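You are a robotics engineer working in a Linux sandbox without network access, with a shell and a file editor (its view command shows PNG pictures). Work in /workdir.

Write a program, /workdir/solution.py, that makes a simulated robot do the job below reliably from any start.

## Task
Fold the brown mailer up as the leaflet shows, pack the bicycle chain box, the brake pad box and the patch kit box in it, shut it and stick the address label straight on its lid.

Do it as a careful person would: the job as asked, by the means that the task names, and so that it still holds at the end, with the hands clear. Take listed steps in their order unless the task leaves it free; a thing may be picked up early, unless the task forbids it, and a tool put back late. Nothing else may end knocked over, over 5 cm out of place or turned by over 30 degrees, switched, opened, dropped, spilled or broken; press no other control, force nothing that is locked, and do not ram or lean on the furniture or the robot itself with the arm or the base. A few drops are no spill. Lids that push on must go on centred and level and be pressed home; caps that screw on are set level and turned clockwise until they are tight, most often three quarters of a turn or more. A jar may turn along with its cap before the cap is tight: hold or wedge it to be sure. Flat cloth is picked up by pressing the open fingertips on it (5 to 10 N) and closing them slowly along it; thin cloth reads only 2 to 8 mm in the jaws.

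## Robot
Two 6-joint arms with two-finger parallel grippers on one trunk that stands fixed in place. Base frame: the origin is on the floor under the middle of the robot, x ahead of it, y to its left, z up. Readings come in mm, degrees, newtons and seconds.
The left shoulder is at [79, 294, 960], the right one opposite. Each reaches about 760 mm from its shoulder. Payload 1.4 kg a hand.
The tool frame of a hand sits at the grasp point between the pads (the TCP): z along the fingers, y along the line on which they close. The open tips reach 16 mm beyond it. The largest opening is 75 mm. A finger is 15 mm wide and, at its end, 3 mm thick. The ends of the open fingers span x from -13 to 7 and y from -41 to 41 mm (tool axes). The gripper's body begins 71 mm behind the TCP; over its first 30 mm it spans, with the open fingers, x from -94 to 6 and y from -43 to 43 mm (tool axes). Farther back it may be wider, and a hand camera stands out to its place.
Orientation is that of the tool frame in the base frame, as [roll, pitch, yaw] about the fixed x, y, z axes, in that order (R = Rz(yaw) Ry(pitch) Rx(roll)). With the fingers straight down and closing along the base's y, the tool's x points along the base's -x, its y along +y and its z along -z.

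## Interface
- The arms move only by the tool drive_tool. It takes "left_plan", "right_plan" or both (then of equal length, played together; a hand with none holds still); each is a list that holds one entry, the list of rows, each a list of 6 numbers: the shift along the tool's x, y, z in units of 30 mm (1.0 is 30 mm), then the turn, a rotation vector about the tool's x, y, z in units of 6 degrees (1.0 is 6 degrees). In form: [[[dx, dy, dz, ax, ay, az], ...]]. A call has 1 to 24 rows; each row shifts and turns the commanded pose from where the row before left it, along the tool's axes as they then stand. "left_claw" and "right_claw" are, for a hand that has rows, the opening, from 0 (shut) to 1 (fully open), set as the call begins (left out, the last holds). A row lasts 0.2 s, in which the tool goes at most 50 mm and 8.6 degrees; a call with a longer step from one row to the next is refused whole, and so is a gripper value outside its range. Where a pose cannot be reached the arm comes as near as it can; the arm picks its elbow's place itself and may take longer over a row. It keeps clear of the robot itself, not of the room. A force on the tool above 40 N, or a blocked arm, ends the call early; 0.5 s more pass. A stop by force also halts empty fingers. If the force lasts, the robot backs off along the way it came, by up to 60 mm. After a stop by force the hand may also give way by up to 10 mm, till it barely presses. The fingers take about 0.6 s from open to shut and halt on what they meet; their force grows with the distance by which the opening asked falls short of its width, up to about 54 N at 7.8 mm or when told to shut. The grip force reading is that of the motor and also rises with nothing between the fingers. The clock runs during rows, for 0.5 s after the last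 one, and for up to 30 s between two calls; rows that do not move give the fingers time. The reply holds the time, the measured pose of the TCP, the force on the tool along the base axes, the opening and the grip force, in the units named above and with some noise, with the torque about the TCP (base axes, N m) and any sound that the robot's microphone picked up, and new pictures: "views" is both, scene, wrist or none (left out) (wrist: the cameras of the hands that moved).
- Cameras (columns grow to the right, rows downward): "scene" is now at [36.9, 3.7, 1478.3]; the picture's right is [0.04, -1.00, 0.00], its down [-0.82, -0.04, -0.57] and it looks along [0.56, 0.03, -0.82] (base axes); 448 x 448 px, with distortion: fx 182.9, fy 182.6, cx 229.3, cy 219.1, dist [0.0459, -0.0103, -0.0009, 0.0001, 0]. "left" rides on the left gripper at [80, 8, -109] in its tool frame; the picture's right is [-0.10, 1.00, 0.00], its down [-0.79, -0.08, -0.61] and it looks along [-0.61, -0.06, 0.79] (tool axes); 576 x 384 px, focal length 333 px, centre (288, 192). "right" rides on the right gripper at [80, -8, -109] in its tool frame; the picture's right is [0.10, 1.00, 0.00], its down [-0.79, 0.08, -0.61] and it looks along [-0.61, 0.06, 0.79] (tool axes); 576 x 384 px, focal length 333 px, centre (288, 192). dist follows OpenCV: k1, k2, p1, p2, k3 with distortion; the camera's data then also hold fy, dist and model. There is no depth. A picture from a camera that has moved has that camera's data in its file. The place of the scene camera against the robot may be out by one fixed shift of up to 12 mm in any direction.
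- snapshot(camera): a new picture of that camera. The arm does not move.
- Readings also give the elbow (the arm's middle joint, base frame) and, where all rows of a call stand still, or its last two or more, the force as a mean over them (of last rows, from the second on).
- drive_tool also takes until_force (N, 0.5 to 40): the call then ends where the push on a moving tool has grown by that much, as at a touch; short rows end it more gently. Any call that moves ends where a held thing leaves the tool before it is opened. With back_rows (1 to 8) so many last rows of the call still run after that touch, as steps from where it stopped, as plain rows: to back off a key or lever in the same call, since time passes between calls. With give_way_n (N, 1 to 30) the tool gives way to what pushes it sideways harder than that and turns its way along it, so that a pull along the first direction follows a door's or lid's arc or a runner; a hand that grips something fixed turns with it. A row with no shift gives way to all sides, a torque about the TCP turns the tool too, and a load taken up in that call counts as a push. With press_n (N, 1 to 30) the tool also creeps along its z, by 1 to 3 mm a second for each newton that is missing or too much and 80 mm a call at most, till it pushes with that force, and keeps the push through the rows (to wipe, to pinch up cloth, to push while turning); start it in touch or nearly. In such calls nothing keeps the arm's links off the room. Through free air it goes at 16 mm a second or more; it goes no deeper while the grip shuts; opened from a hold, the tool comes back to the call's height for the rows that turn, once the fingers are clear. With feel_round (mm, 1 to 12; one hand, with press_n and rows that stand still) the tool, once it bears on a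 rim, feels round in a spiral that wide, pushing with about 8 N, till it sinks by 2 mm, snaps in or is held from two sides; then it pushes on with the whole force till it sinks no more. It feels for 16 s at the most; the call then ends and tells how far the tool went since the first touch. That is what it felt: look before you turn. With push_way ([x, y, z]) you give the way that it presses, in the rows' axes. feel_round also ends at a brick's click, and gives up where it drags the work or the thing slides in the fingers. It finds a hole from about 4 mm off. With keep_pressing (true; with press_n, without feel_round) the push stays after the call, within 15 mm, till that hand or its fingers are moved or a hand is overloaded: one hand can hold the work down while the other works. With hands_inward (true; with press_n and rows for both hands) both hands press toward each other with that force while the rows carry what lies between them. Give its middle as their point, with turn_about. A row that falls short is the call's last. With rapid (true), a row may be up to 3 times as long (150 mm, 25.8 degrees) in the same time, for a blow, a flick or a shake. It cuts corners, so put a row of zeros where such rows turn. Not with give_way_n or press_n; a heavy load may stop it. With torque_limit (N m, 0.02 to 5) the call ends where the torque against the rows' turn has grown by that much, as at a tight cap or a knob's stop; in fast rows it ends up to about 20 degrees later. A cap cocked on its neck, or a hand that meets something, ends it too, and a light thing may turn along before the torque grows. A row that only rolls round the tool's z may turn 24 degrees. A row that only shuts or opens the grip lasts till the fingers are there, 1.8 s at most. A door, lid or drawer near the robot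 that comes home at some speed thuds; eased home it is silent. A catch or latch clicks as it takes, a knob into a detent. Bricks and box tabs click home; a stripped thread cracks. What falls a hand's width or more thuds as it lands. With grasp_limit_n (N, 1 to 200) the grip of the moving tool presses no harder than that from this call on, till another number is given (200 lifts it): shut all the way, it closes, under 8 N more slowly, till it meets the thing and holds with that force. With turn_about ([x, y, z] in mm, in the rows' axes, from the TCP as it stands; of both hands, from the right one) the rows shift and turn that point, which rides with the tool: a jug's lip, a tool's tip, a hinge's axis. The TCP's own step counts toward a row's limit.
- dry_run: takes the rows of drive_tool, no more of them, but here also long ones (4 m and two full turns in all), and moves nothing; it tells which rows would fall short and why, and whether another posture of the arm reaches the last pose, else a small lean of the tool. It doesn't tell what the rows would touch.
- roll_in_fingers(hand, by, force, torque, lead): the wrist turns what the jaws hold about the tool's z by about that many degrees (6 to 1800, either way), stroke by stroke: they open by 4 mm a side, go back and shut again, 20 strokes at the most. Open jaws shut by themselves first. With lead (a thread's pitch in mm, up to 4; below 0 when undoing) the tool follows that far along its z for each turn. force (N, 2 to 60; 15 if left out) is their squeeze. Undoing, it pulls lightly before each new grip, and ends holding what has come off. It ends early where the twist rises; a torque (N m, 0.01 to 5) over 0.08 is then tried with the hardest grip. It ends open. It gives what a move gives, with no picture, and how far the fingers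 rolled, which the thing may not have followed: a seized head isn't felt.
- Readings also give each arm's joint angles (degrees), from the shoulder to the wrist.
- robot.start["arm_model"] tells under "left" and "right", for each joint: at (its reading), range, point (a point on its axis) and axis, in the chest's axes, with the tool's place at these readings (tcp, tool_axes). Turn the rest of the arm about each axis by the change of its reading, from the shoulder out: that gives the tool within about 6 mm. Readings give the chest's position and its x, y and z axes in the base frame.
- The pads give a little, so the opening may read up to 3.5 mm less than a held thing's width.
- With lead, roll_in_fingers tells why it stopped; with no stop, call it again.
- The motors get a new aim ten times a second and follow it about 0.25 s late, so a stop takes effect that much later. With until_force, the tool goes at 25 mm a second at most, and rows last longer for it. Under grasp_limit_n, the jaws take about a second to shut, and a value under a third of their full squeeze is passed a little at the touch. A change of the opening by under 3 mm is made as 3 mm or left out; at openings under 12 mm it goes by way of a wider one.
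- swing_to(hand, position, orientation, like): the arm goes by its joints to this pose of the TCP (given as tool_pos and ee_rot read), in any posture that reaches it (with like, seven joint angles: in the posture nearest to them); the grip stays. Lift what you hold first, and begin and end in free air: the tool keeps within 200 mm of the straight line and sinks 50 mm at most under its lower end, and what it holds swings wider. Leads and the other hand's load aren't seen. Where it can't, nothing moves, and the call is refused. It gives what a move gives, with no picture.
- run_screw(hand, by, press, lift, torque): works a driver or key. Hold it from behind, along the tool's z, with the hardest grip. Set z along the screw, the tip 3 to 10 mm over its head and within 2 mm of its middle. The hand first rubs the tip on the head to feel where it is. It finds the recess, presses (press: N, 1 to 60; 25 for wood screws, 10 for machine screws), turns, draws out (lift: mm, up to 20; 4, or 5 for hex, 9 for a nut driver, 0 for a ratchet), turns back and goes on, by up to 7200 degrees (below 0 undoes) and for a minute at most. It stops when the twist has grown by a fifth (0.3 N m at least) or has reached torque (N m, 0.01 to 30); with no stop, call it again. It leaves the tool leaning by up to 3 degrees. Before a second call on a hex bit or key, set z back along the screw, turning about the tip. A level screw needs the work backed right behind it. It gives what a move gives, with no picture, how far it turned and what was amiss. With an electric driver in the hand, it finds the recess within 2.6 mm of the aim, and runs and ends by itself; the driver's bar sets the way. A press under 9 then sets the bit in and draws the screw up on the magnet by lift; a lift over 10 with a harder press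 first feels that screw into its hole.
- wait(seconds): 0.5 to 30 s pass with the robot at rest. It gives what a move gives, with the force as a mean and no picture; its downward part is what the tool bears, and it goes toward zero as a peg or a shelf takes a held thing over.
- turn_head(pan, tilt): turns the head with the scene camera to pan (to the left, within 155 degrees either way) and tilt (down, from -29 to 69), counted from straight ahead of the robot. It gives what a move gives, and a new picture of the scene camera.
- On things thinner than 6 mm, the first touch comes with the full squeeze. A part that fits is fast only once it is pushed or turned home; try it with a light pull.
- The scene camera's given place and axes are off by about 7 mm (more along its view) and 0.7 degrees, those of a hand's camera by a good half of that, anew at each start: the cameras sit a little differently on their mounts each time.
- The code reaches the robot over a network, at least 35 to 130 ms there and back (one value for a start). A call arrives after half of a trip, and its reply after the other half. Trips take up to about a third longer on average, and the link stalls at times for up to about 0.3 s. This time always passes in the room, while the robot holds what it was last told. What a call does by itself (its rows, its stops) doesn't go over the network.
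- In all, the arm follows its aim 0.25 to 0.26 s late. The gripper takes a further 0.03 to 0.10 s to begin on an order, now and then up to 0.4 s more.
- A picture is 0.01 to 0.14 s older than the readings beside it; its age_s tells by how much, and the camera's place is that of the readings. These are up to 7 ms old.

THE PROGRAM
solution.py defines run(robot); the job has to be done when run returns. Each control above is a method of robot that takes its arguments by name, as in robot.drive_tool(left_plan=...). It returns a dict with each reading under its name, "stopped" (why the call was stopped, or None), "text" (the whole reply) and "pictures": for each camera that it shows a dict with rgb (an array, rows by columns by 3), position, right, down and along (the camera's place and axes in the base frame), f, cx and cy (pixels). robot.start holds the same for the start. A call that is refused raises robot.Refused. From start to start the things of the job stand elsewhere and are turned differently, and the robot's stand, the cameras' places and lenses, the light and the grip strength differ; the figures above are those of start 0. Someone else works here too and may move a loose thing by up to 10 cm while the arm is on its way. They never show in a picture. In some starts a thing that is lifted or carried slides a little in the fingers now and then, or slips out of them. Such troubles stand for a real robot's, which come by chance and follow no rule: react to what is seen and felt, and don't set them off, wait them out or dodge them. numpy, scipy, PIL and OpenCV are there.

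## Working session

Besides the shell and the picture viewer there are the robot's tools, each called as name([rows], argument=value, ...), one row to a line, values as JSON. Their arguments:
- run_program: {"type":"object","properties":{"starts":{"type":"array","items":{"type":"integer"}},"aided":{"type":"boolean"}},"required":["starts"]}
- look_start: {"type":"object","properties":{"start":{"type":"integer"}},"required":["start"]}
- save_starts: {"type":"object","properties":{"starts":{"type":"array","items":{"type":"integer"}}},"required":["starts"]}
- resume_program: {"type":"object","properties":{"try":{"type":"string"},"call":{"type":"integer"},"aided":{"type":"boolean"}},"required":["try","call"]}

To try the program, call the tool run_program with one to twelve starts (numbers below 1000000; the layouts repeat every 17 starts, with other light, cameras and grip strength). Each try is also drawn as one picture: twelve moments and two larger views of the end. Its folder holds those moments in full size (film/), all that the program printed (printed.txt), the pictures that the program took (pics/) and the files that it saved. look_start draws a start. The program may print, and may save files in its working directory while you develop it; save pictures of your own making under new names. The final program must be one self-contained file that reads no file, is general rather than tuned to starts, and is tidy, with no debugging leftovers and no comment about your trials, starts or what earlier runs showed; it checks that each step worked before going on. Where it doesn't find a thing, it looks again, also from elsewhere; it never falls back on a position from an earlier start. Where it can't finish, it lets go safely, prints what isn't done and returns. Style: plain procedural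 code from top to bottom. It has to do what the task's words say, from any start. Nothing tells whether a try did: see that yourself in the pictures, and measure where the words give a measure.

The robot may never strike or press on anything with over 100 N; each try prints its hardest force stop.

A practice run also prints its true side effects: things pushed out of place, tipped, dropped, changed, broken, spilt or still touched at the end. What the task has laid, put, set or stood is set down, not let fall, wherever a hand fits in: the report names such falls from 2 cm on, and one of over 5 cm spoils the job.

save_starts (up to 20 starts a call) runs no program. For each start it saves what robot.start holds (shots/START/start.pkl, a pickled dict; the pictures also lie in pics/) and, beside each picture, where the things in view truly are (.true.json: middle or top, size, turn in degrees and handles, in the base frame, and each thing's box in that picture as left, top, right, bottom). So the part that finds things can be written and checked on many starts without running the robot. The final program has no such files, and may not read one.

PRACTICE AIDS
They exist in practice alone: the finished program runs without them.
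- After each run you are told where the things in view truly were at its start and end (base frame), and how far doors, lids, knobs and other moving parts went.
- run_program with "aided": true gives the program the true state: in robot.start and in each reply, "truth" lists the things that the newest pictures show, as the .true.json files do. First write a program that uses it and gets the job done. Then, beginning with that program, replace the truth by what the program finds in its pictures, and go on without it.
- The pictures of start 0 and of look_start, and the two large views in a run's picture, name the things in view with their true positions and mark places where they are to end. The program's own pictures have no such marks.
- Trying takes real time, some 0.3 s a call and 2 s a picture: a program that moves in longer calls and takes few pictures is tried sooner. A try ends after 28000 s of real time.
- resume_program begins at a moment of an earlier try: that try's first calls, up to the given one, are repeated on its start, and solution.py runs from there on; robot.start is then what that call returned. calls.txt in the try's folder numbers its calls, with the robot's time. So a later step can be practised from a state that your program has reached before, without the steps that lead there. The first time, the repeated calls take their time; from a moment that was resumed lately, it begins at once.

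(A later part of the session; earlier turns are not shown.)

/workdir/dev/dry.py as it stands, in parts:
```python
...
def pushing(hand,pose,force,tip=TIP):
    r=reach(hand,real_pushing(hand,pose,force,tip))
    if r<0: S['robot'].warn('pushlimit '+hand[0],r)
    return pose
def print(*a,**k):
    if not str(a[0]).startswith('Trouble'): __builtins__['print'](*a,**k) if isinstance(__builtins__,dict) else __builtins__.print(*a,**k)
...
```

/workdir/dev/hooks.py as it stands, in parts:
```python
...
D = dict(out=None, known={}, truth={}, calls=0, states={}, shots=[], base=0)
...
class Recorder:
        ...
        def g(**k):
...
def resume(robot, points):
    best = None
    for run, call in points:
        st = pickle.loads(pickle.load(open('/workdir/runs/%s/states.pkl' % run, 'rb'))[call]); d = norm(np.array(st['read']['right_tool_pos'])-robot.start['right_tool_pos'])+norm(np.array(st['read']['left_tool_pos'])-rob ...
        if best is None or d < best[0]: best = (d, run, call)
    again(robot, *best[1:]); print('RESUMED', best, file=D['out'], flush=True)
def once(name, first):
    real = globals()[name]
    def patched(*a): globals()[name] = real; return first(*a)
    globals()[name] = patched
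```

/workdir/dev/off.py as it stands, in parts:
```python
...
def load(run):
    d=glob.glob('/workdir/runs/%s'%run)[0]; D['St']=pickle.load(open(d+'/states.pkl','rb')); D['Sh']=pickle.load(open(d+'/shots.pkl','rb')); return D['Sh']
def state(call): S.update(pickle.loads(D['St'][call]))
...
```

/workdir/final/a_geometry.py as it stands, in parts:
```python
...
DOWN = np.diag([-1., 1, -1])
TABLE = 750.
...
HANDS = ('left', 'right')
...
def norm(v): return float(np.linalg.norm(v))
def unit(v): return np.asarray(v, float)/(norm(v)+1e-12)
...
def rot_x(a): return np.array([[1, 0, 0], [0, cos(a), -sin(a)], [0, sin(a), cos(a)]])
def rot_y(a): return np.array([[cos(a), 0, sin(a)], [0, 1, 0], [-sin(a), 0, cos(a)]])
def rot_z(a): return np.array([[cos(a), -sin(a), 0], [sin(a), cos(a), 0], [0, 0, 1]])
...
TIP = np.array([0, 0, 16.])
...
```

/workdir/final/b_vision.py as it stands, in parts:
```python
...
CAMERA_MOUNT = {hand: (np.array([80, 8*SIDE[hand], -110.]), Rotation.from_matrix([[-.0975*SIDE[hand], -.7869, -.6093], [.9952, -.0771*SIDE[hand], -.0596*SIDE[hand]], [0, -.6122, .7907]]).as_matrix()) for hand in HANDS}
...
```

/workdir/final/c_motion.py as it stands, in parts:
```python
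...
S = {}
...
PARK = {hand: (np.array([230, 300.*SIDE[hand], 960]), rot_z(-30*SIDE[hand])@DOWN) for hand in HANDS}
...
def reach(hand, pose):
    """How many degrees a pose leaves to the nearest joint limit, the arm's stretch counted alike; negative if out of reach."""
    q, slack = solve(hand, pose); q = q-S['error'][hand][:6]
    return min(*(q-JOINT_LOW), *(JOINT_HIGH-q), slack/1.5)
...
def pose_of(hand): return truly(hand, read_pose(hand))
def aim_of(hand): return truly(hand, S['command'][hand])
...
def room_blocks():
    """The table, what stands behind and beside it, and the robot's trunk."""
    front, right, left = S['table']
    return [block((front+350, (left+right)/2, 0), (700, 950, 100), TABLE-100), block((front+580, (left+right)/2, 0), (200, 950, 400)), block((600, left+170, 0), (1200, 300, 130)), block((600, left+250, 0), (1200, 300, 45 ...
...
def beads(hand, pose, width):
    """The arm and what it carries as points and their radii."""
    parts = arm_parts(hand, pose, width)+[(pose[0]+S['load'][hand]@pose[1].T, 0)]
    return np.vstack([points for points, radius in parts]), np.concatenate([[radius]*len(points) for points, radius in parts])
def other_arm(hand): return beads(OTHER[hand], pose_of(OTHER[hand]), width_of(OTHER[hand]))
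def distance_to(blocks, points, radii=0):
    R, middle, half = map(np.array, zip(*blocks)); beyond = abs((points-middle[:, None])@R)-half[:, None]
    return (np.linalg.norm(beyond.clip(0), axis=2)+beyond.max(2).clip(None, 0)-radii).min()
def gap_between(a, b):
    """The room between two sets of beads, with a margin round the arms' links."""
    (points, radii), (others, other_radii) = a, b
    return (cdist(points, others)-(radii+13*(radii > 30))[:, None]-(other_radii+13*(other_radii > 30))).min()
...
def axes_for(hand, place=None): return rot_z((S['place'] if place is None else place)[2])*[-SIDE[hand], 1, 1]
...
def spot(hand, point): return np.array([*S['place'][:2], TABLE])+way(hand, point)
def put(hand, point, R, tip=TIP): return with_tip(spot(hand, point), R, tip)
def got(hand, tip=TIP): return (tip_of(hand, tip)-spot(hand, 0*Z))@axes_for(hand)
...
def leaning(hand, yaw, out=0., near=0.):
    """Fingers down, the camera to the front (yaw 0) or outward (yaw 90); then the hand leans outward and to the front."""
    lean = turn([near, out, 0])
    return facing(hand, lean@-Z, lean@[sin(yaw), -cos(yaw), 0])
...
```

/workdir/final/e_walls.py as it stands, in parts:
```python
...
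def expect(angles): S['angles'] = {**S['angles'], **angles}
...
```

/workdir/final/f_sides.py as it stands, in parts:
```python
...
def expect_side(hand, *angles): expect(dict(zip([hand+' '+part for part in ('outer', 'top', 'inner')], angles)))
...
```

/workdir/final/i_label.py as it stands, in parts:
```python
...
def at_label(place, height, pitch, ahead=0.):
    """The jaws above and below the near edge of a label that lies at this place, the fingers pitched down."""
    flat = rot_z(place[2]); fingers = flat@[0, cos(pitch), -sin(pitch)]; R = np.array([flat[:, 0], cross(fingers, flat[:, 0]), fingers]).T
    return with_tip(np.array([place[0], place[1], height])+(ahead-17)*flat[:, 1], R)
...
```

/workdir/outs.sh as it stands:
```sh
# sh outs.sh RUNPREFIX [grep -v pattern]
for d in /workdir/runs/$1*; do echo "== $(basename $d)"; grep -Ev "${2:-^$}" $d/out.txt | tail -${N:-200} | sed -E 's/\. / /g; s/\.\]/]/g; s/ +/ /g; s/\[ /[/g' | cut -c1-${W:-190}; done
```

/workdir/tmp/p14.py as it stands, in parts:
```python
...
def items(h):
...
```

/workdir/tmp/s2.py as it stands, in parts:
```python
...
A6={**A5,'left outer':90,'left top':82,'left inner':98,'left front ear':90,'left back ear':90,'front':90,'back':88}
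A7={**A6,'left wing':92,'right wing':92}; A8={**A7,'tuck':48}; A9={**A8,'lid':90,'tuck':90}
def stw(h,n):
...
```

```bash
cd /workdir; W=170 sh outs.sh 085 'found|errors|route|@@catch|sight'
```

```text
== 085_start0
RESUMED (0.6359173603117863, '084_start0', 367)
367 STEP folding the right side wall 
369 @squeezed r [82 6 23] [-1 -1 -2] w8 
370 @@push r [80 3 21] [-1 1 -9] w9 8 
371 @@push r [81 2 19] [-1 1 -11] w9 12 
372 @@push r [82 1 17] [1 -1 -13] w9 16 
373 !! heard: click
373 @@push r [81 -4 5] [2 -4 -13] w9 20 
375 @locked r [81 -0 10] [-2 2 -0] w22 
384 !! at 40 N (the readings are from after the stop); the commanded pose is now the measured one
384 TROUBLE the arm was stopped: stopped in row 17 (right hand): the force on the tool passed its limit at 40 N (the readings are from after the stop); the commanded pose
398 look 0.88 at [416 61 -80] err [0.6 4 0.7] l-6 tf+5 lwt+7 rfe+8 rwt-11 | fw=89 bw=88 lfe=64 lbe=66 rfe=89 rbe~89 row=90 rwt=84 riw=95
398 STEP folding the right side wall 
406 @seated r [86 -8 53] [0 -1 -22] w0 rwt=95 riw=84 B[2 -1 1] t0
414 look 0.87 at [417 61 -79] err [0.2 3.8 0.5] lwt+9 rfe-6 rwt-23 riw+12 | fw=89 bw=88 lfe=64 lbe=66 rfe=89 rbe~89 row=90 rwt=95 riw=84
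414 STEP folding the left side wall 
427 look 0.93 at [432 75 -82] err [0.7 4.3 -0.2] lwt+5 rfe-6 rwt-23 riw+12 | fw=89 bw=89 lfe=64 lbe=66 rfe=89 rbe~89 row=90 rwt=95 riw=84
440 look 0.92 at [430 74 -81] err [1.6 3.2 0.5] lwt+5 rfe-6 rbe+4 rwt-22 riw+12 | fw=89 bw=89 lfe=64 lbe=66 rfe=89 rbe=89 row=90 rwt=94 riw=85
453 look 0.92 at [427 74 -81] err [1.3 4.2 0.6] lwt+5 rfe-6 rwt-22 riw+11 | fw=89 bw=89 lfe=64 lbe=66 rfe=89 rbe~89 row=90 rwt=94 riw=85
466 look 0.93 at [426 74 -82] err [0.6 3.4 0.3] lwt+5 rfe-6 rwt-22 riw+11 | fw=90 bw=89 lfe=64 lbe=66 rfe=89 rbe~89 row=90 rwt=94 riw=86
479 look 0.93 at [425 74 -81] err [0.8 3.8 -0.3] lwt+9 liw-6 rfe-6 rwt-22 riw+11 | fw=90 bw=89 lfe=64 lbe=66 rfe=89 rbe~89 row=90 rwt=94 riw=86
492 look 0.92 at [424 74 -81] err [1.1 3.9 -0.1] lwt+9 rfe-6 rwt-21 riw+11 | fw=91 bw=89 lfe=63 lbe=66 rfe=89 rbe~89 row=90 rwt=94 riw=86
505 look 0.91 at [425 74 -81] err [1.7 4.3 0.4] lwt+9 rfe-6 rwt-21 riw+11 | fw=91 bw=89 lfe=64 lbe=66 rfe=89 rbe~89 row=90 rwt=93 riw=86
518 look 0.92 at [425 75 -81] err [1.3 3.6 -0.2] lwt+9 rfe-6 rwt-21 riw+11 | fw=91 bw=89 lfe=64 lbe=66 rfe=89 rbe~89 row=90 rwt=93 riw=86
537 @caught l [189 -26 36] [-7 2 -4] w51 lwt=16 liw=24 B[0 -1 1] t0
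547 @under l [193 7 4] [-1 2 -2] w40 B[0 -2 0] t0
552 @in l [145 5 4] [-1 1 2] w40 low=10 lwt=12 liw=18 B[0 -2 0] t0
556 @creased l [143 -1 7] [-3 1 -14] w18 low=0 lwt=88 liw=12 B[0 -2 0] t0
566 look 0.93 at [424 76 -82] err [-0.5 4.8 -0.5] rfe-6 rbe+4 rwt-21 riw+10 | fw=88 bw=87 l=-4 lfe=66 lbe=66 lwt~88 liw=11 rfe=89 rbe=89 row=90 rwt=93 riw=86
583 @up l [73 5 83] [-3 3 -9] w61 rwt=87 lfe=87 low=66 riw=92 lwt=93 liw=16 B[0 -3 0] t0
587 @rolled l [66 28 65] [1 -0 -10] w40 lbe=89 low=71 B[0 -3 0] t0
593 @rolled l [57 35 57] [-1 3 -18] w25 lbe=87 lwt=82 liw=30 B[0 -3 0] t0
596 @squeezed l [53 40 56] [1 -1 -7] w0 lwt=74 liw=40 B[0 -3 0] t0
597 @@push l [49 30 44] [1 -1 -6] w0 8 
600 @locked l [41 33 48] [0 0 0] w22 lbe=84 lfe=85 liw=42 B[0 -3 0] t0
609 @seated l [122 -61 12] [0 -0 -0] w0 lfe=77 low=19 lwt=42 liw=21 B[0 -3 0] t0
619 look 0.91 at [423 74 -81] err [-0.4 4.1 0.4] lwt+13 liw-13 rfe-6 rwt-15 riw+5 | fw=88 bw=88 lfe=80 lbe=80 low=30 lwt=42 liw=21 rfe=89 rbe~89 row=90 rwt=87 riw=92
619 STEP folding the left side wall 
623 !! arm was blocked (forearm on something outside); the commanded pose is now the measured one
623 TROUBLE the arm was stopped: stopped in row 24 (right hand): the arm was blocked (forearm on something outside); the commanded pose is now the measured one 
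637 look 0.92 at [430 55 -85] err [1.3 3.2 -0.3] rfe-6 rwt-14 riw+4 | fw=89 bw=89 lfe=77 lbe=80 low=22 lwt=54 liw=27 rfe=89 rbe~89 row=90 rwt=86 riw=93
637 STEP folding the left side wall 
CRASH [('run', 1191), ('main', 1131), ('work', 1123), ('require', 305)] RuntimeError('folding the left side wall did not succeed')
END calls 270 sim 1278.0 real 1040 cpu 85
```

```bash
cd /workdir; cat > dev/tr.py <<'E'
"""python3 dev/tr.py RUN first last"""
exec(open('/workdir/dev/off.py').read())
load(sys.argv[1])
for c in range(int(sys.argv[2]),int(sys.argv[3])+1):
    if c not in D['St']: continue
    state(c); r=S['read']; t=''
    for h in HANDS:
        if norm(pose_of(h)[0]-PARK[h][0])>30:
            p=aim_of(h); t+=' %s %s aim %s F%s w%.0f'%(h[0].upper(),got(h).round().astype(int),((p[0]+p[1]@TIP-spot(h,0*Z))@axes_for(h)).round().astype(int),(-np.array(r[h+'_wrist_force'])@axes_for(h)).round().astype(int),r[h+'_width'])
    print(c,' '.join(t.split()),'gap %d'%gap_between(other_arm('left'),other_arm('right')), 't%.0f'%r['time'])
E
python3 dev/tr.py 085_start0 372 387; python3 dev/tr.py 085_start0 574 585;  python3 dev/tr.py 085_start0 619 624; sed -n 376,386p runs/085_start0/calls.txt | tr '\n' ';'
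```

```text
372 L [95 -1 48] aim [100 -41 11] F[ -1 -2 -17] w46 R [82 1 17] aim [131 -59 -42] F[ 1 -1 -13] w9 gap 26 t684
373 L [95 -1 48] aim [100 -41 11] F[ -2 -2 -17] w46 R [81 -4 5] aim [144 -76 -54] F[ 2 -4 -13] w9 gap 18 t685
374 L [95 -1 48] aim [100 -41 11] F[ -1 -3 -16] w46 R [80 1 11] aim [81 -4 5] F[-2 0 0] w9 gap 21 t688
375 L [95 -1 48] aim [100 -41 11] F[ -1 -2 -16] w46 R [81 0 10] aim [81 -4 5] F[-2 2 0] w22 gap 20 t690
376 L [95 -1 47] aim [100 -41 11] F[ -2 -2 -16] w46 R [ 78 -38 53] aim [ 81 -41 52] F[ 0 -2 2] w22 gap 34 t691
377 L [94 -1 48] aim [100 -41 11] F[ -1 -2 -17] w46 R [80 -3 83] aim [83 0 80] F[-1 3 0] w22 gap 52 t694
378 L [94 -1 48] aim [100 -41 11] F[ -1 -2 -16] w46 R [81 -2 83] aim [83 0 80] F[-1 1 0] w0 gap 53 t695
379 L [94 -2 48] aim [ 99 -42 11] F[ -1 -2 -16] w46 R [81 0 83] aim [84 2 80] F[-1 1 0] w0 gap 53 t695
380 L [94 -2 47] aim [ 99 -42 11] F[ -1 -2 -16] w46 R [78 7 80] aim [83 0 68] F[ 0 -1 -3] w0 gap 53 t697
381 L [94 -2 47] aim [ 99 -42 11] F[ -2 -2 -17] w46 R [75 11 78] aim [89 -7 54] F[-2 1 -6] w0 gap 52 t698
382 L [94 -2 47] aim [ 99 -42 11] F[ -2 -2 -17] w46 R [76 12 76] aim [ 98 -18 42] F[ 0 0 -8] w0 gap 52 t698
383 L [94 -2 47] aim [ 99 -42 11] F[ -1 -2 -17] w46 R [77 11 73] aim [105 -30 32] F[ 0 -1 -8] w0 gap 51 t699
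384 L [94 2 50] aim [94 2 50] F[1 0 0] w46 R [83 12 62] aim [83 12 62] F[-1 0 -1] w0 gap 47 t703
385 L [94 2 50] aim [94 2 50] F[-1 1 0] w46 R [83 12 62] aim [83 12 62] F[0 0 0] w0 gap 48 t704
386 L [95 0 52] aim [94 2 50] F[ 0 0 -1] w60 R [83 12 62] aim [83 12 62] F[0 0 0] w0 gap 48 t706
387 L [105 -4 93] aim [105 0 99] F[ 1 -1 1] w60 R [83 12 62] aim [83 12 62] F[ 0 0 -1] w0 gap 55 t707
574 L [112 0 39] aim [103 5 57] F[-2 -1 4] w75 R [34 -2 0] aim [ 98 -95 -85] F[ -1 0 -25] w0 gap 77 t1172
575 L [111 -1 48] aim [99 4 71] F[0 0 6] w75 R [34 -2 0] aim [ 98 -95 -85] F[ -2 0 -23] w0 gap 72 t1173
576 L [110 -1 55] aim [90 3 89] F[-3 -2 7] w75 R [34 -2 1] aim [ 98 -95 -85] F[ -1 0 -25] w0 gap 70 t1175
577 L [106 0 64] aim [ 74 1 109] F[-8 -1 6] w75 R [35 -2 1] aim [ 98 -95 -85] F[ -2 1 -24] w0 gap 66 t1176
578 L [ 66 -4 100] aim [ 57 -3 117] F[-1 -1 2] w75 R [35 -2 0] aim [ 98 -95 -85] F[ -1 0 -24] w0 gap 44 t1177
579 L [ 63 4 103] aim [ 64 3 101] F[0 1 2] w75 R [35 -2 0] aim [ 98 -95 -85] F[ -2 1 -23] w0 gap 44 t1178
580 L [70 5 93] aim [74 -1 80] F[-1 1 -3] w75 R [35 -2 0] aim [ 98 -95 -85] F[ -1 0 -24] w0 gap 42 t1179
581 L [71 5 91] aim [77 -7 71] F[-1 -1 -6] w75 R [35 -2 0] aim [ 98 -95 -85] F[ -2 -1 -24] w0 gap 42 t1180
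582 L [73 5 83] aim [ 81 -14 51] F[-3 3 -9] w61 R [36 -2 0] aim [ 98 -95 -85] F[ -2 1 -24] w0 gap 40 t1181
583 L [73 5 83] aim [ 81 -14 51] F[-3 3 -9] w61 R [36 -2 0] aim [ 98 -95 -85] F[ -2 1 -24] w0 gap 40 t1181
584 L [61 6 75] aim [ 85 -18 29] F[ -6 9 -18] w49 R [36 -2 0] aim [ 98 -95 -85] F[ -2 -1 -23] w0 gap 28 t1182
585 L [58 15 71] aim [83 -8 32] F[ -2 3 -10] w45 R [35 -2 0] aim [ 98 -95 -85] F[ -1 0 -24] w0 gap 25 t1183
619  gap 431 t1237
620 L [126 -4 47] aim [125 0 48] F[-1 0 0] w0 gap 370 t1242
621 L [126 -4 47] aim [125 0 48] F[-1 1 0] w0 R [129 -4 48] aim [125 0 48] F[-1 1 0] w0 gap 96 t1247
622 L [126 -4 47] aim [125 0 48] F[-1 1 0] w0 R [129 -4 48] aim [125 0 48] F[-1 1 0] w0 gap 96 t1247
623 L [137 -1 5] aim [137 -1 5] F[ 1 0 -1] w0 R [136 -15 13] aim [136 -15 13] F[ 0 -1 -1] w0 gap 114 t1252
624 L [136 -1 6] aim [137 -1 5] F[-1 0 -1] w0 R [136 -16 13] aim [136 -15 13] F[-1 0 0] w0 gap 114 t1253
376 691.1 s drive_tool;377 694.0 s drive_tool;378 695.4 s drive_tool;379 695.5 s snapshot;380 696.9 s drive_tool;381 697.6 s drive_tool;382 698.5 s drive_tool;383 699.2 s drive_tool;384 703.2 s drive_tool;385 704.2 s drive_tool;386 705.6 s drive_tool;
```

View /workdir/runs/085_start0/film.png

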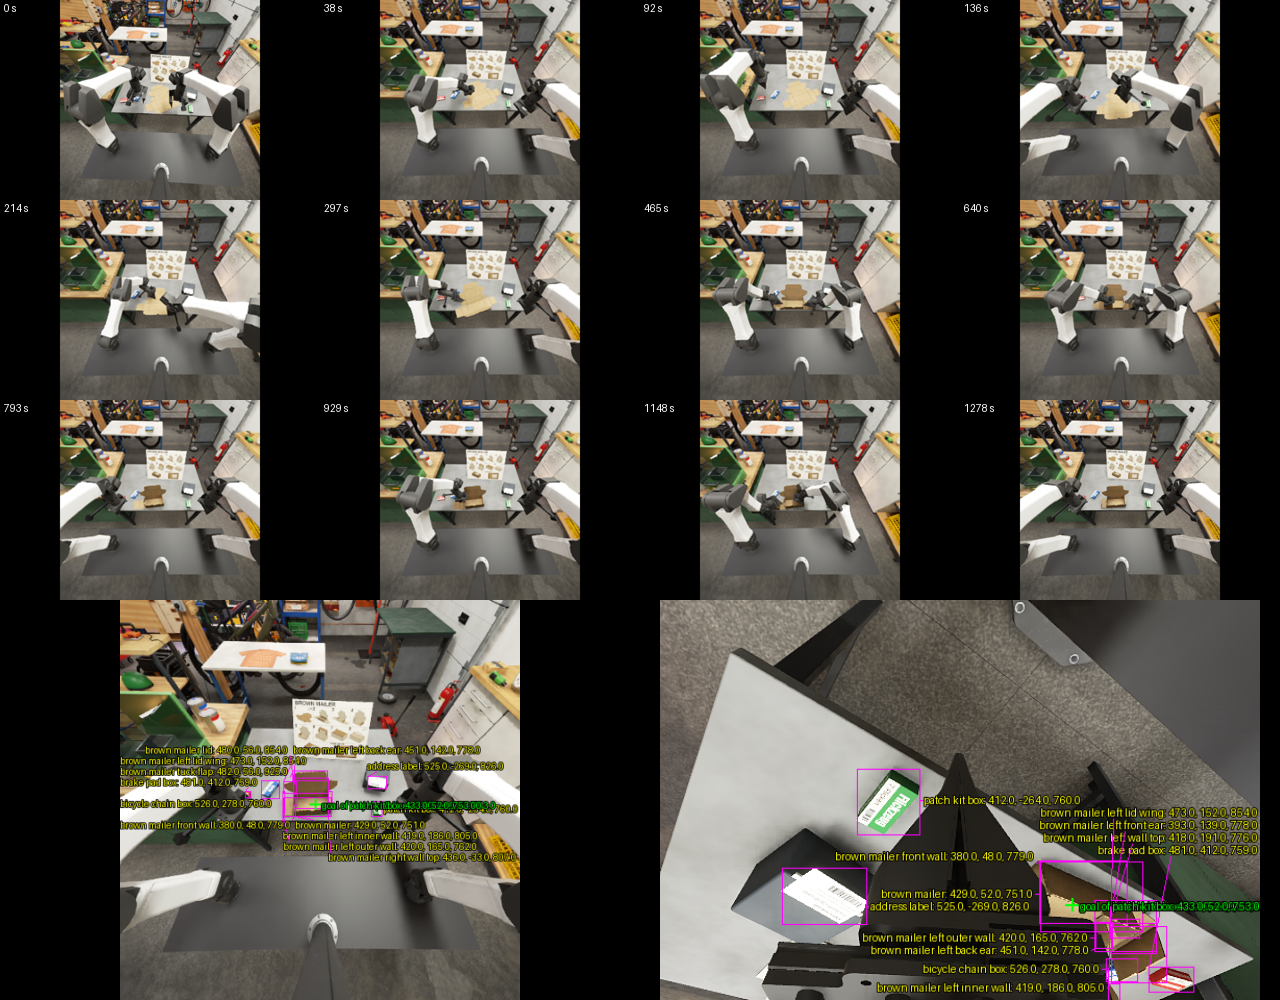

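```bash
cd /workdir
ls runs/078_start12/pics | tail -24 | tr '\n' ' '; tail -22 runs/078_start12/out.txt | cut -c1-210; sed -n '/def spot_label/,$p' final/b_vision.py; sed -n '/^def rectangle/,/^def spot_box/p' final/b_vision.py
```

```text
858_right.json 858_right.png 860_right.json 860_right.png 863_left.json 863_left.png 866_left.json 866_left.png 869_right.json 869_right.png 871_right.json 871_right.png 873_right.json 873_right.png 875_right.json 875_right.png 877_right.json 877_right.png 879_right.json 879_right.png 883_left.json 883_left.png 885_left.json 885_left.png MARK free 759
over [([418.0, 56.0, 838.0], -94.0, 5)] []
lay 31 [20.1 -8.3 82.7] [-0.5  0.1 -0.8] [([418.0, 58.0, 833.0], -94.0, 5)] []
lay 24 [18.6 -8.6 78.9] [-0.1 -0.3 -0.7] [([419.0, 58.0, 828.0], -94.0, 5)] []
lay 16 [ 17.4 -11.   73.3] [-0.3 -0.4  0.6] [([417.0, 59.0, 823.0], -94.0, 6)] []
lay 9 [ 18.  -11.9  66.4] [0.6 0.2 0.2] [([416.0, 59.0, 816.0], -94.0, 7)] [[410.0, 83.0, 751.0]]
lay 5 [ 17.7 -12.6  63.9] [0.9 0.5 0.5] [([416.0, 59.0, 813.0], -94.0, 7)] [[410.0, 83.0, 751.0]]
MARK laid 775
left sees [([416.0, 59.0, 812.0], -94.0, 7)] [[410.0, 83.0, 751.0]]
pressed [([415.0, 59.0, 811.0], -94.0, 3)] [[410.0, 83.0, 751.0]]
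MARK pressed 781
open [ 0.  -0.3  0.5] [([415.0, 59.0, 811.0], -94.0, 2)] [[410.0, 83.0, 751.0]]
back [ 18.8 -21.6  62.6] [ 0.8 -1.6  0.5] [([415.0, 59.0, 808.0], -94.0, 2)] [[410.0, 83.0, 751.0]]
back [ 19.8 -29.9  61.9] [ 1.6  0.  -2.2] [([415.0, 59.0, 808.0], -94.0, 2)] [[410.0, 83.0, 751.0]]
back [ 20.1 -39.7  62.3] [ 1.1 -1.4  0.7] [([415.0, 59.0, 808.0], -94.0, 2)] [[410.0, 83.0, 751.0]]
back [ 21.  -51.4  64.8] [ 0.8 -2.2 -1.6] [([415.0, 59.0, 808.0], -94.0, 2)] [[410.0, 83.0, 751.0]]
SHORT ["ould meet the robot's body; short by 4.0 mm and 0.0 degrees)"]
back [ 20.5 -62.5  61.6] [-0.3  0.2 -0.8] [([415.0, 59.0, 808.0], -94.0, 2)] [[410.0, 83.0, 751.0]]
away [([415.0, 59.0, 807.0], -94.0, 2)] [[410.0, 83.0, 751.0]]
lifted [([415.0, 59.0, 806.0], -94.0, 3)] [[410.0, 83.0, 751.0]]
[{'name': 'address label', 'centre': [415.0, 59.0, 806.0], 'size': [85.0, 60.0, 0.0], 'yaw': -94.0, 'tilt': 3, 'foot_top_z': [804.0, 808.0]}]
MARK away 799
def spot_label(view, size, points):
    """The white label on its dark dispenser among the points: its place and the share of its outline found."""
    pixels = project(view, points); shade = sample(view['shade'], pixels); free = sample(view['open'], pixels, 0)
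    if free.sum() < 100: return None, 0
    level = np.percentile(shade[free > 0], 70); dark = cv2.blur((shade < level-.45)*free, (40, 40))
    white = (shade > level-.05)*free*(sample(view['brown'], pixels) < .06)*np.minimum(dark*3, 1)
    def contrast(inner, outer): return ((sample(view['shade'], inner)-sample(view['shade'], outer))/.5).clip(-1, 1)
    near = cv2.blur(white.astype(np.float32), (14, 14))*(1-cv2.blur((shade > level-.2)*1., (34, 34)))
    return best_of(fit_block(view, peak, size, points[0, 0, 2], contrast) for peak in peaks_of(near, points, 3))
def rectangle(size, count=10):
    """Points on the sides of a rectangle about the origin, and their outward normals."""
    along = np.linspace(-.45, .45, count)[:, None]; sides = ((X, Y), (-X, Y), (Y, X), (-Y, X))
    return np.vstack([(out/2+along*way)*[size[0], size[1], 0] for out, way in sides]), np.repeat([out for out, way in sides], count, 0)
def fit_block(view, guess, size, base, contrast):
    """Searches round a guess for a block that stands at the height base. Returns its place and the share of its outline found."""
    points, normals = rectangle(size); place = np.array([*guess[:2], 0.]); pixel = norm([*guess[:2], base]-view['eye'])/view['f']
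    for step, turns, gap in ((6, np.arange(0, 180, 10), 6), (2, np.arange(-12, 13, 3), 3), (.7, np.arange(-4, 5), 1.5)):
        shifts = np.arange(-4, 5)*step; gap = max(gap, 1.3*pixel); trials = place+np.stack(np.meshgrid(shifts, shifts, turns), -1).reshape(-1, 3)
        R = Rotation.from_euler('z', trials[:, 2:], degrees=True).as_matrix().transpose(0, 2, 1); rim = points@R+(trials*[1, 1, 0])[:, None]; out = normals@R
        rim[..., 2] = base+size[2]*(((view['eye']-rim)*out).sum(2) < 0); inner = project(view, rim-gap*out); outer = project(view, rim+gap*out)
        seen = sample(view['open'], inner, 0)*sample(view['open'], outer, 0); scores = (contrast(inner, outer)*seen).sum(1)/(.6*seen.sum(1)+.4*len(points)); best = trials[scores.argmax()]
        weights = np.exp((scores-scores.max())/.02)*(abs(trials-best) <= [2*step, 2*step, 10]).all(1); place = weights@trials/weights.sum()
    return place, scores.max()
def peaks_of(values, points, width):
    """The three points round which a square of this many samples holds the most."""
    values = cv2.blur(values.astype(np.float32), (width, width)); peaks = []
    while len(peaks) < 3 and values.max() > .03:
        distance = np.linalg.norm(points-points.reshape(-1, 3)[values.argmax()], axis=2)
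        peaks.append(points[(values > .8*values.max()) & (distance < 50)].mean(0)); values[distance < 90] = 0
    return peaks
def best_of(fits): return max(fits, key=lambda fit: fit[1], default=(None, 0))
def spot_box(view, channel, size, base, points):
```

```bash
cd /workdir; python3 - <<'E'
import cv2,glob,numpy as np
fs=sorted(glob.glob('runs/078_start12/pics/*.png'))
L=[f for f in fs if 'left' in f][-4:]; R=[f for f in fs if 'right' in f]
sel=[L[0],L[1],L[3],R[-12],R[-7],R[-1]]; print(sel)
ims=[cv2.imread(f)[::-1,::-1] for f in sel]
cv2.imwrite('tmp/a.png',cv2.resize(np.vstack([np.hstack(ims[:3]),np.hstack(ims[3:])]),None,fx=.8,fy=.8))
E
```

```text
['runs/078_start12/pics/863_left.png', 'runs/078_start12/pics/866_left.png', 'runs/078_start12/pics/885_left.png', 'runs/078_start12/pics/850_right.png', 'runs/078_start12/pics/860_right.png', 'runs/078_start12/pics/879_right.png']
```

View /workdir/tmp/a.png

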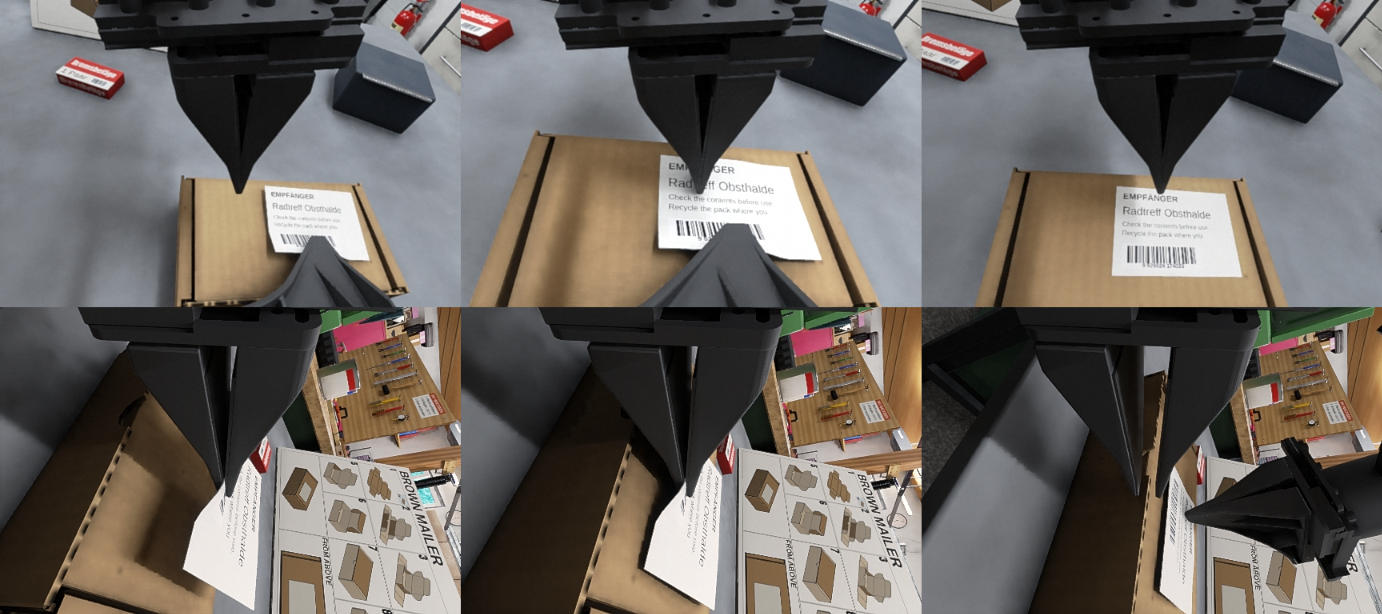

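```bash
cd /workdir; cat > tmp/t3.py <<'E'
exec(open('/workdir/dev/off.py').read())
load('085_start0'); state(414)
for h in HANDS: S['error'][h]=0*S['error'][h]
expect({'lid':90,'tuck':90,'left wing':90,'right wing':90,'front':90,'back':90}); expect_side('left',90,90,90)
for pitch in (24,32,40):
  print('pitch',pitch)
  res={}
  for pl in ((410,46,-91),(410,76,-91),(410,96,-91),(395,76,-85),(425,76,-97)):
    S['place']=np.array(pl,float); g=np.array([*spot('right',(20,0,0))[:2],pl[2]])
    Ps=[at_label(g,TABLE+z,pitch,-b) for z,b in ((62,0),(62,32),(95,0))]; A=[beads('right',p,8) for p in Ps]
    print('  ',pl,'reach',[round(reach('right',p)) for p in Ps],'trunk',[round(distance_to(room_blocks()[4:],*a)) for a in A])
    for yaw in (0,30,60,90):
      for out in (20,30,40,50):
        for near in (-15,0,15):
            R=leaning('left',yaw,out,near); ps=[put('left',(-12,15,z),R) for z in (56,90)]
            v=min(min(gap_between(beads('left',p,0),a) for p in ps for a in A[:2]),3*min(reach('left',p) for p in ps+[pushing('left',ps[0],-12*Z)]))
            res[yaw,out,near]=min(res.get((yaw,out,near),999),v)
  print('  ',[(k,round(v)) for k,v in sorted(res.items(),key=lambda kv:-kv[1])[:8]])
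print('view')
for pl in ((410,46,-91),(410,76,-91),(410,96,-91)):
    S['place']=np.array(pl,float); g=np.array([*spot('right',(20,0,0))[:2],pl[2]]); A=beads('right',at_label(g,TABLE+95,32),0); r=[]
    for yaw,pitch,roll,d in ((30,5,0,260),(50,10,0,260),(75,15,0,260),(50,0,15,260),(20,0,25,260),(90,20,0,240)):
        R=rot_z(-yaw)@rot_y(-pitch)@rot_x(roll)@DOWN; t=np.array([*g[:2],TABLE+85]); p=t-R@(unit([-.42,0,.9])*d+CAMERA_MOUNT['left'][0]); eye=(p+R@CAMERA_MOUNT['left'][0]-t)@axes_for('right')
        r.append('%s g%d r%d eye%s'%((yaw,pitch,roll),gap_between(beads('left',(p,R),0),A),reach('left',(p,R)),eye.round()))
    print(pl,*r,sep='\n    ') if pl[1]==76 else print(pl,[x.split(' eye')[0][-9:] for x in r])
print('smooth')
for pl in ((410,46,-91),(410,96,-91)):
    S['place']=np.array(pl,float)
    for yl,ol,yr,orr in ((0,30,0,25),(0,35,0,30),(0,40,0,20),(20,35,20,25)):
        pL=put('left',(55,0,56),leaning('left',yl,ol,0)); Ps=[put('right',(x,y,56),leaning('right',yr,orr,0)) for x in (-20,60) for y in (-25,25)]
        print(pl,(yl,ol,yr,orr),round(min(gap_between(beads('left',pL,0),beads('right',p,0)) for p in Ps)),round(min(reach('right',p) for p in Ps)),round(reach('left',pushing('left',pL,-14*Z))))
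E
python3 tmp/t3.py
```

```text
pitch 24
   (410, 46, -91) reach [31, 28, 31] trunk [27, 12, 29]
   (410, 76, -91) reach [30, 27, 30] trunk [21, 6, 21]
   (410, 96, -91) reach [29, 27, 29] trunk [18, 4, 17]
   (395, 76, -85) reach [33, 30, 33] trunk [16, 2, 20]
   (425, 76, -97) reach [27, 25, 27] trunk [26, 12, 26]
   [((90, 50, -15), 27), ((90, 30, -15), 27), ((90, 40, -15), 27), ((60, 50, -15), 26), ((60, 40, -15), 26), ((60, 50, 0), 24), ((90, 30, 0), 24), ((90, 40, 0), 24)]
pitch 32
   (410, 46, -91) reach [38, 35, 38] trunk [32, 19, 36]
   (410, 76, -91) reach [37, 35, 37] trunk [26, 12, 27]
   (410, 96, -91) reach [36, 34, 36] trunk [23, 8, 22]
   (395, 76, -85) reach [39, 37, 39] trunk [23, 11, 27]
   (425, 76, -97) reach [34, 33, 34] trunk [31, 18, 31]
   [((90, 50, -15), 26), ((90, 30, -15), 26), ((90, 40, -15), 26), ((60, 50, 0), 23), ((90, 30, 0), 23), ((60, 40, 0), 22), ((90, 20, 0), 22), ((60, 30, 0), 21)]
pitch 40
   (410, 46, -91) reach [45, 43, 45] trunk [39, 28, 43]
   (410, 76, -91) reach [44, 42, 44] trunk [32, 19, 33]
   (410, 96, -91) reach [43, 42, 43] trunk [30, 15, 29]
   (395, 76, -85) reach [46, 44, 46] trunk [29, 19, 34]
   (425, 76, -97) reach [42, 41, 42] trunk [37, 24, 37]
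   [((90, 50, -15), 26), ((90, 40, -15), 25), ((90, 30, -15), 24), ((60, 30, 0), 21), ((60, 40, 0), 20), ((60, 20, 0), 19), ((90, 20, 0), 18), ((60, 50, 0), 17)]
view
(410, 46, -91) [') g23 r10', ') g16 r20', ') g33 r25', '5) g19 r4', 'g-16 r-22', ') g42 r28']
(410, 76, -91)
    (30, 5, 0) g23 r13 eye[ -63. -114.  225.]
    (50, 10, 0) g18 r22 eye[-113.  -98.  213.]
    (75, 15, 0) g33 r25 eye[-161.  -46.  199.]
    (50, 0, 15) g19 r9 eye[ -43. -118.  228.]
    (20, 0, 25) g-27 r-21 eye[  58. -136.  214.]
    (90, 20, 0) g42 r28 eye[-170.   -3.  170.]
(410, 96, -91) [') g23 r14', ') g20 r23', ') g33 r25', ') g19 r12', 'g-24 r-19', ') g42 r27']
smooth
(410, 46, -91) (0, 30, 0, 25) 31 27 52
(410, 46, -91) (0, 35, 0, 30) 32 36 54
(410, 46, -91) (0, 40, 0, 20) 32 18 57
(410, 46, -91) (20, 35, 20, 25) 7 23 54
(410, 96, -91) (0, 30, 0, 25) 31 9 50
(410, 96, -91) (0, 35, 0, 30) 32 18 51
(410, 96, -91) (0, 40, 0, 20) 32 -1 53
(410, 96, -91) (20, 35, 20, 25) 7 4 51
```

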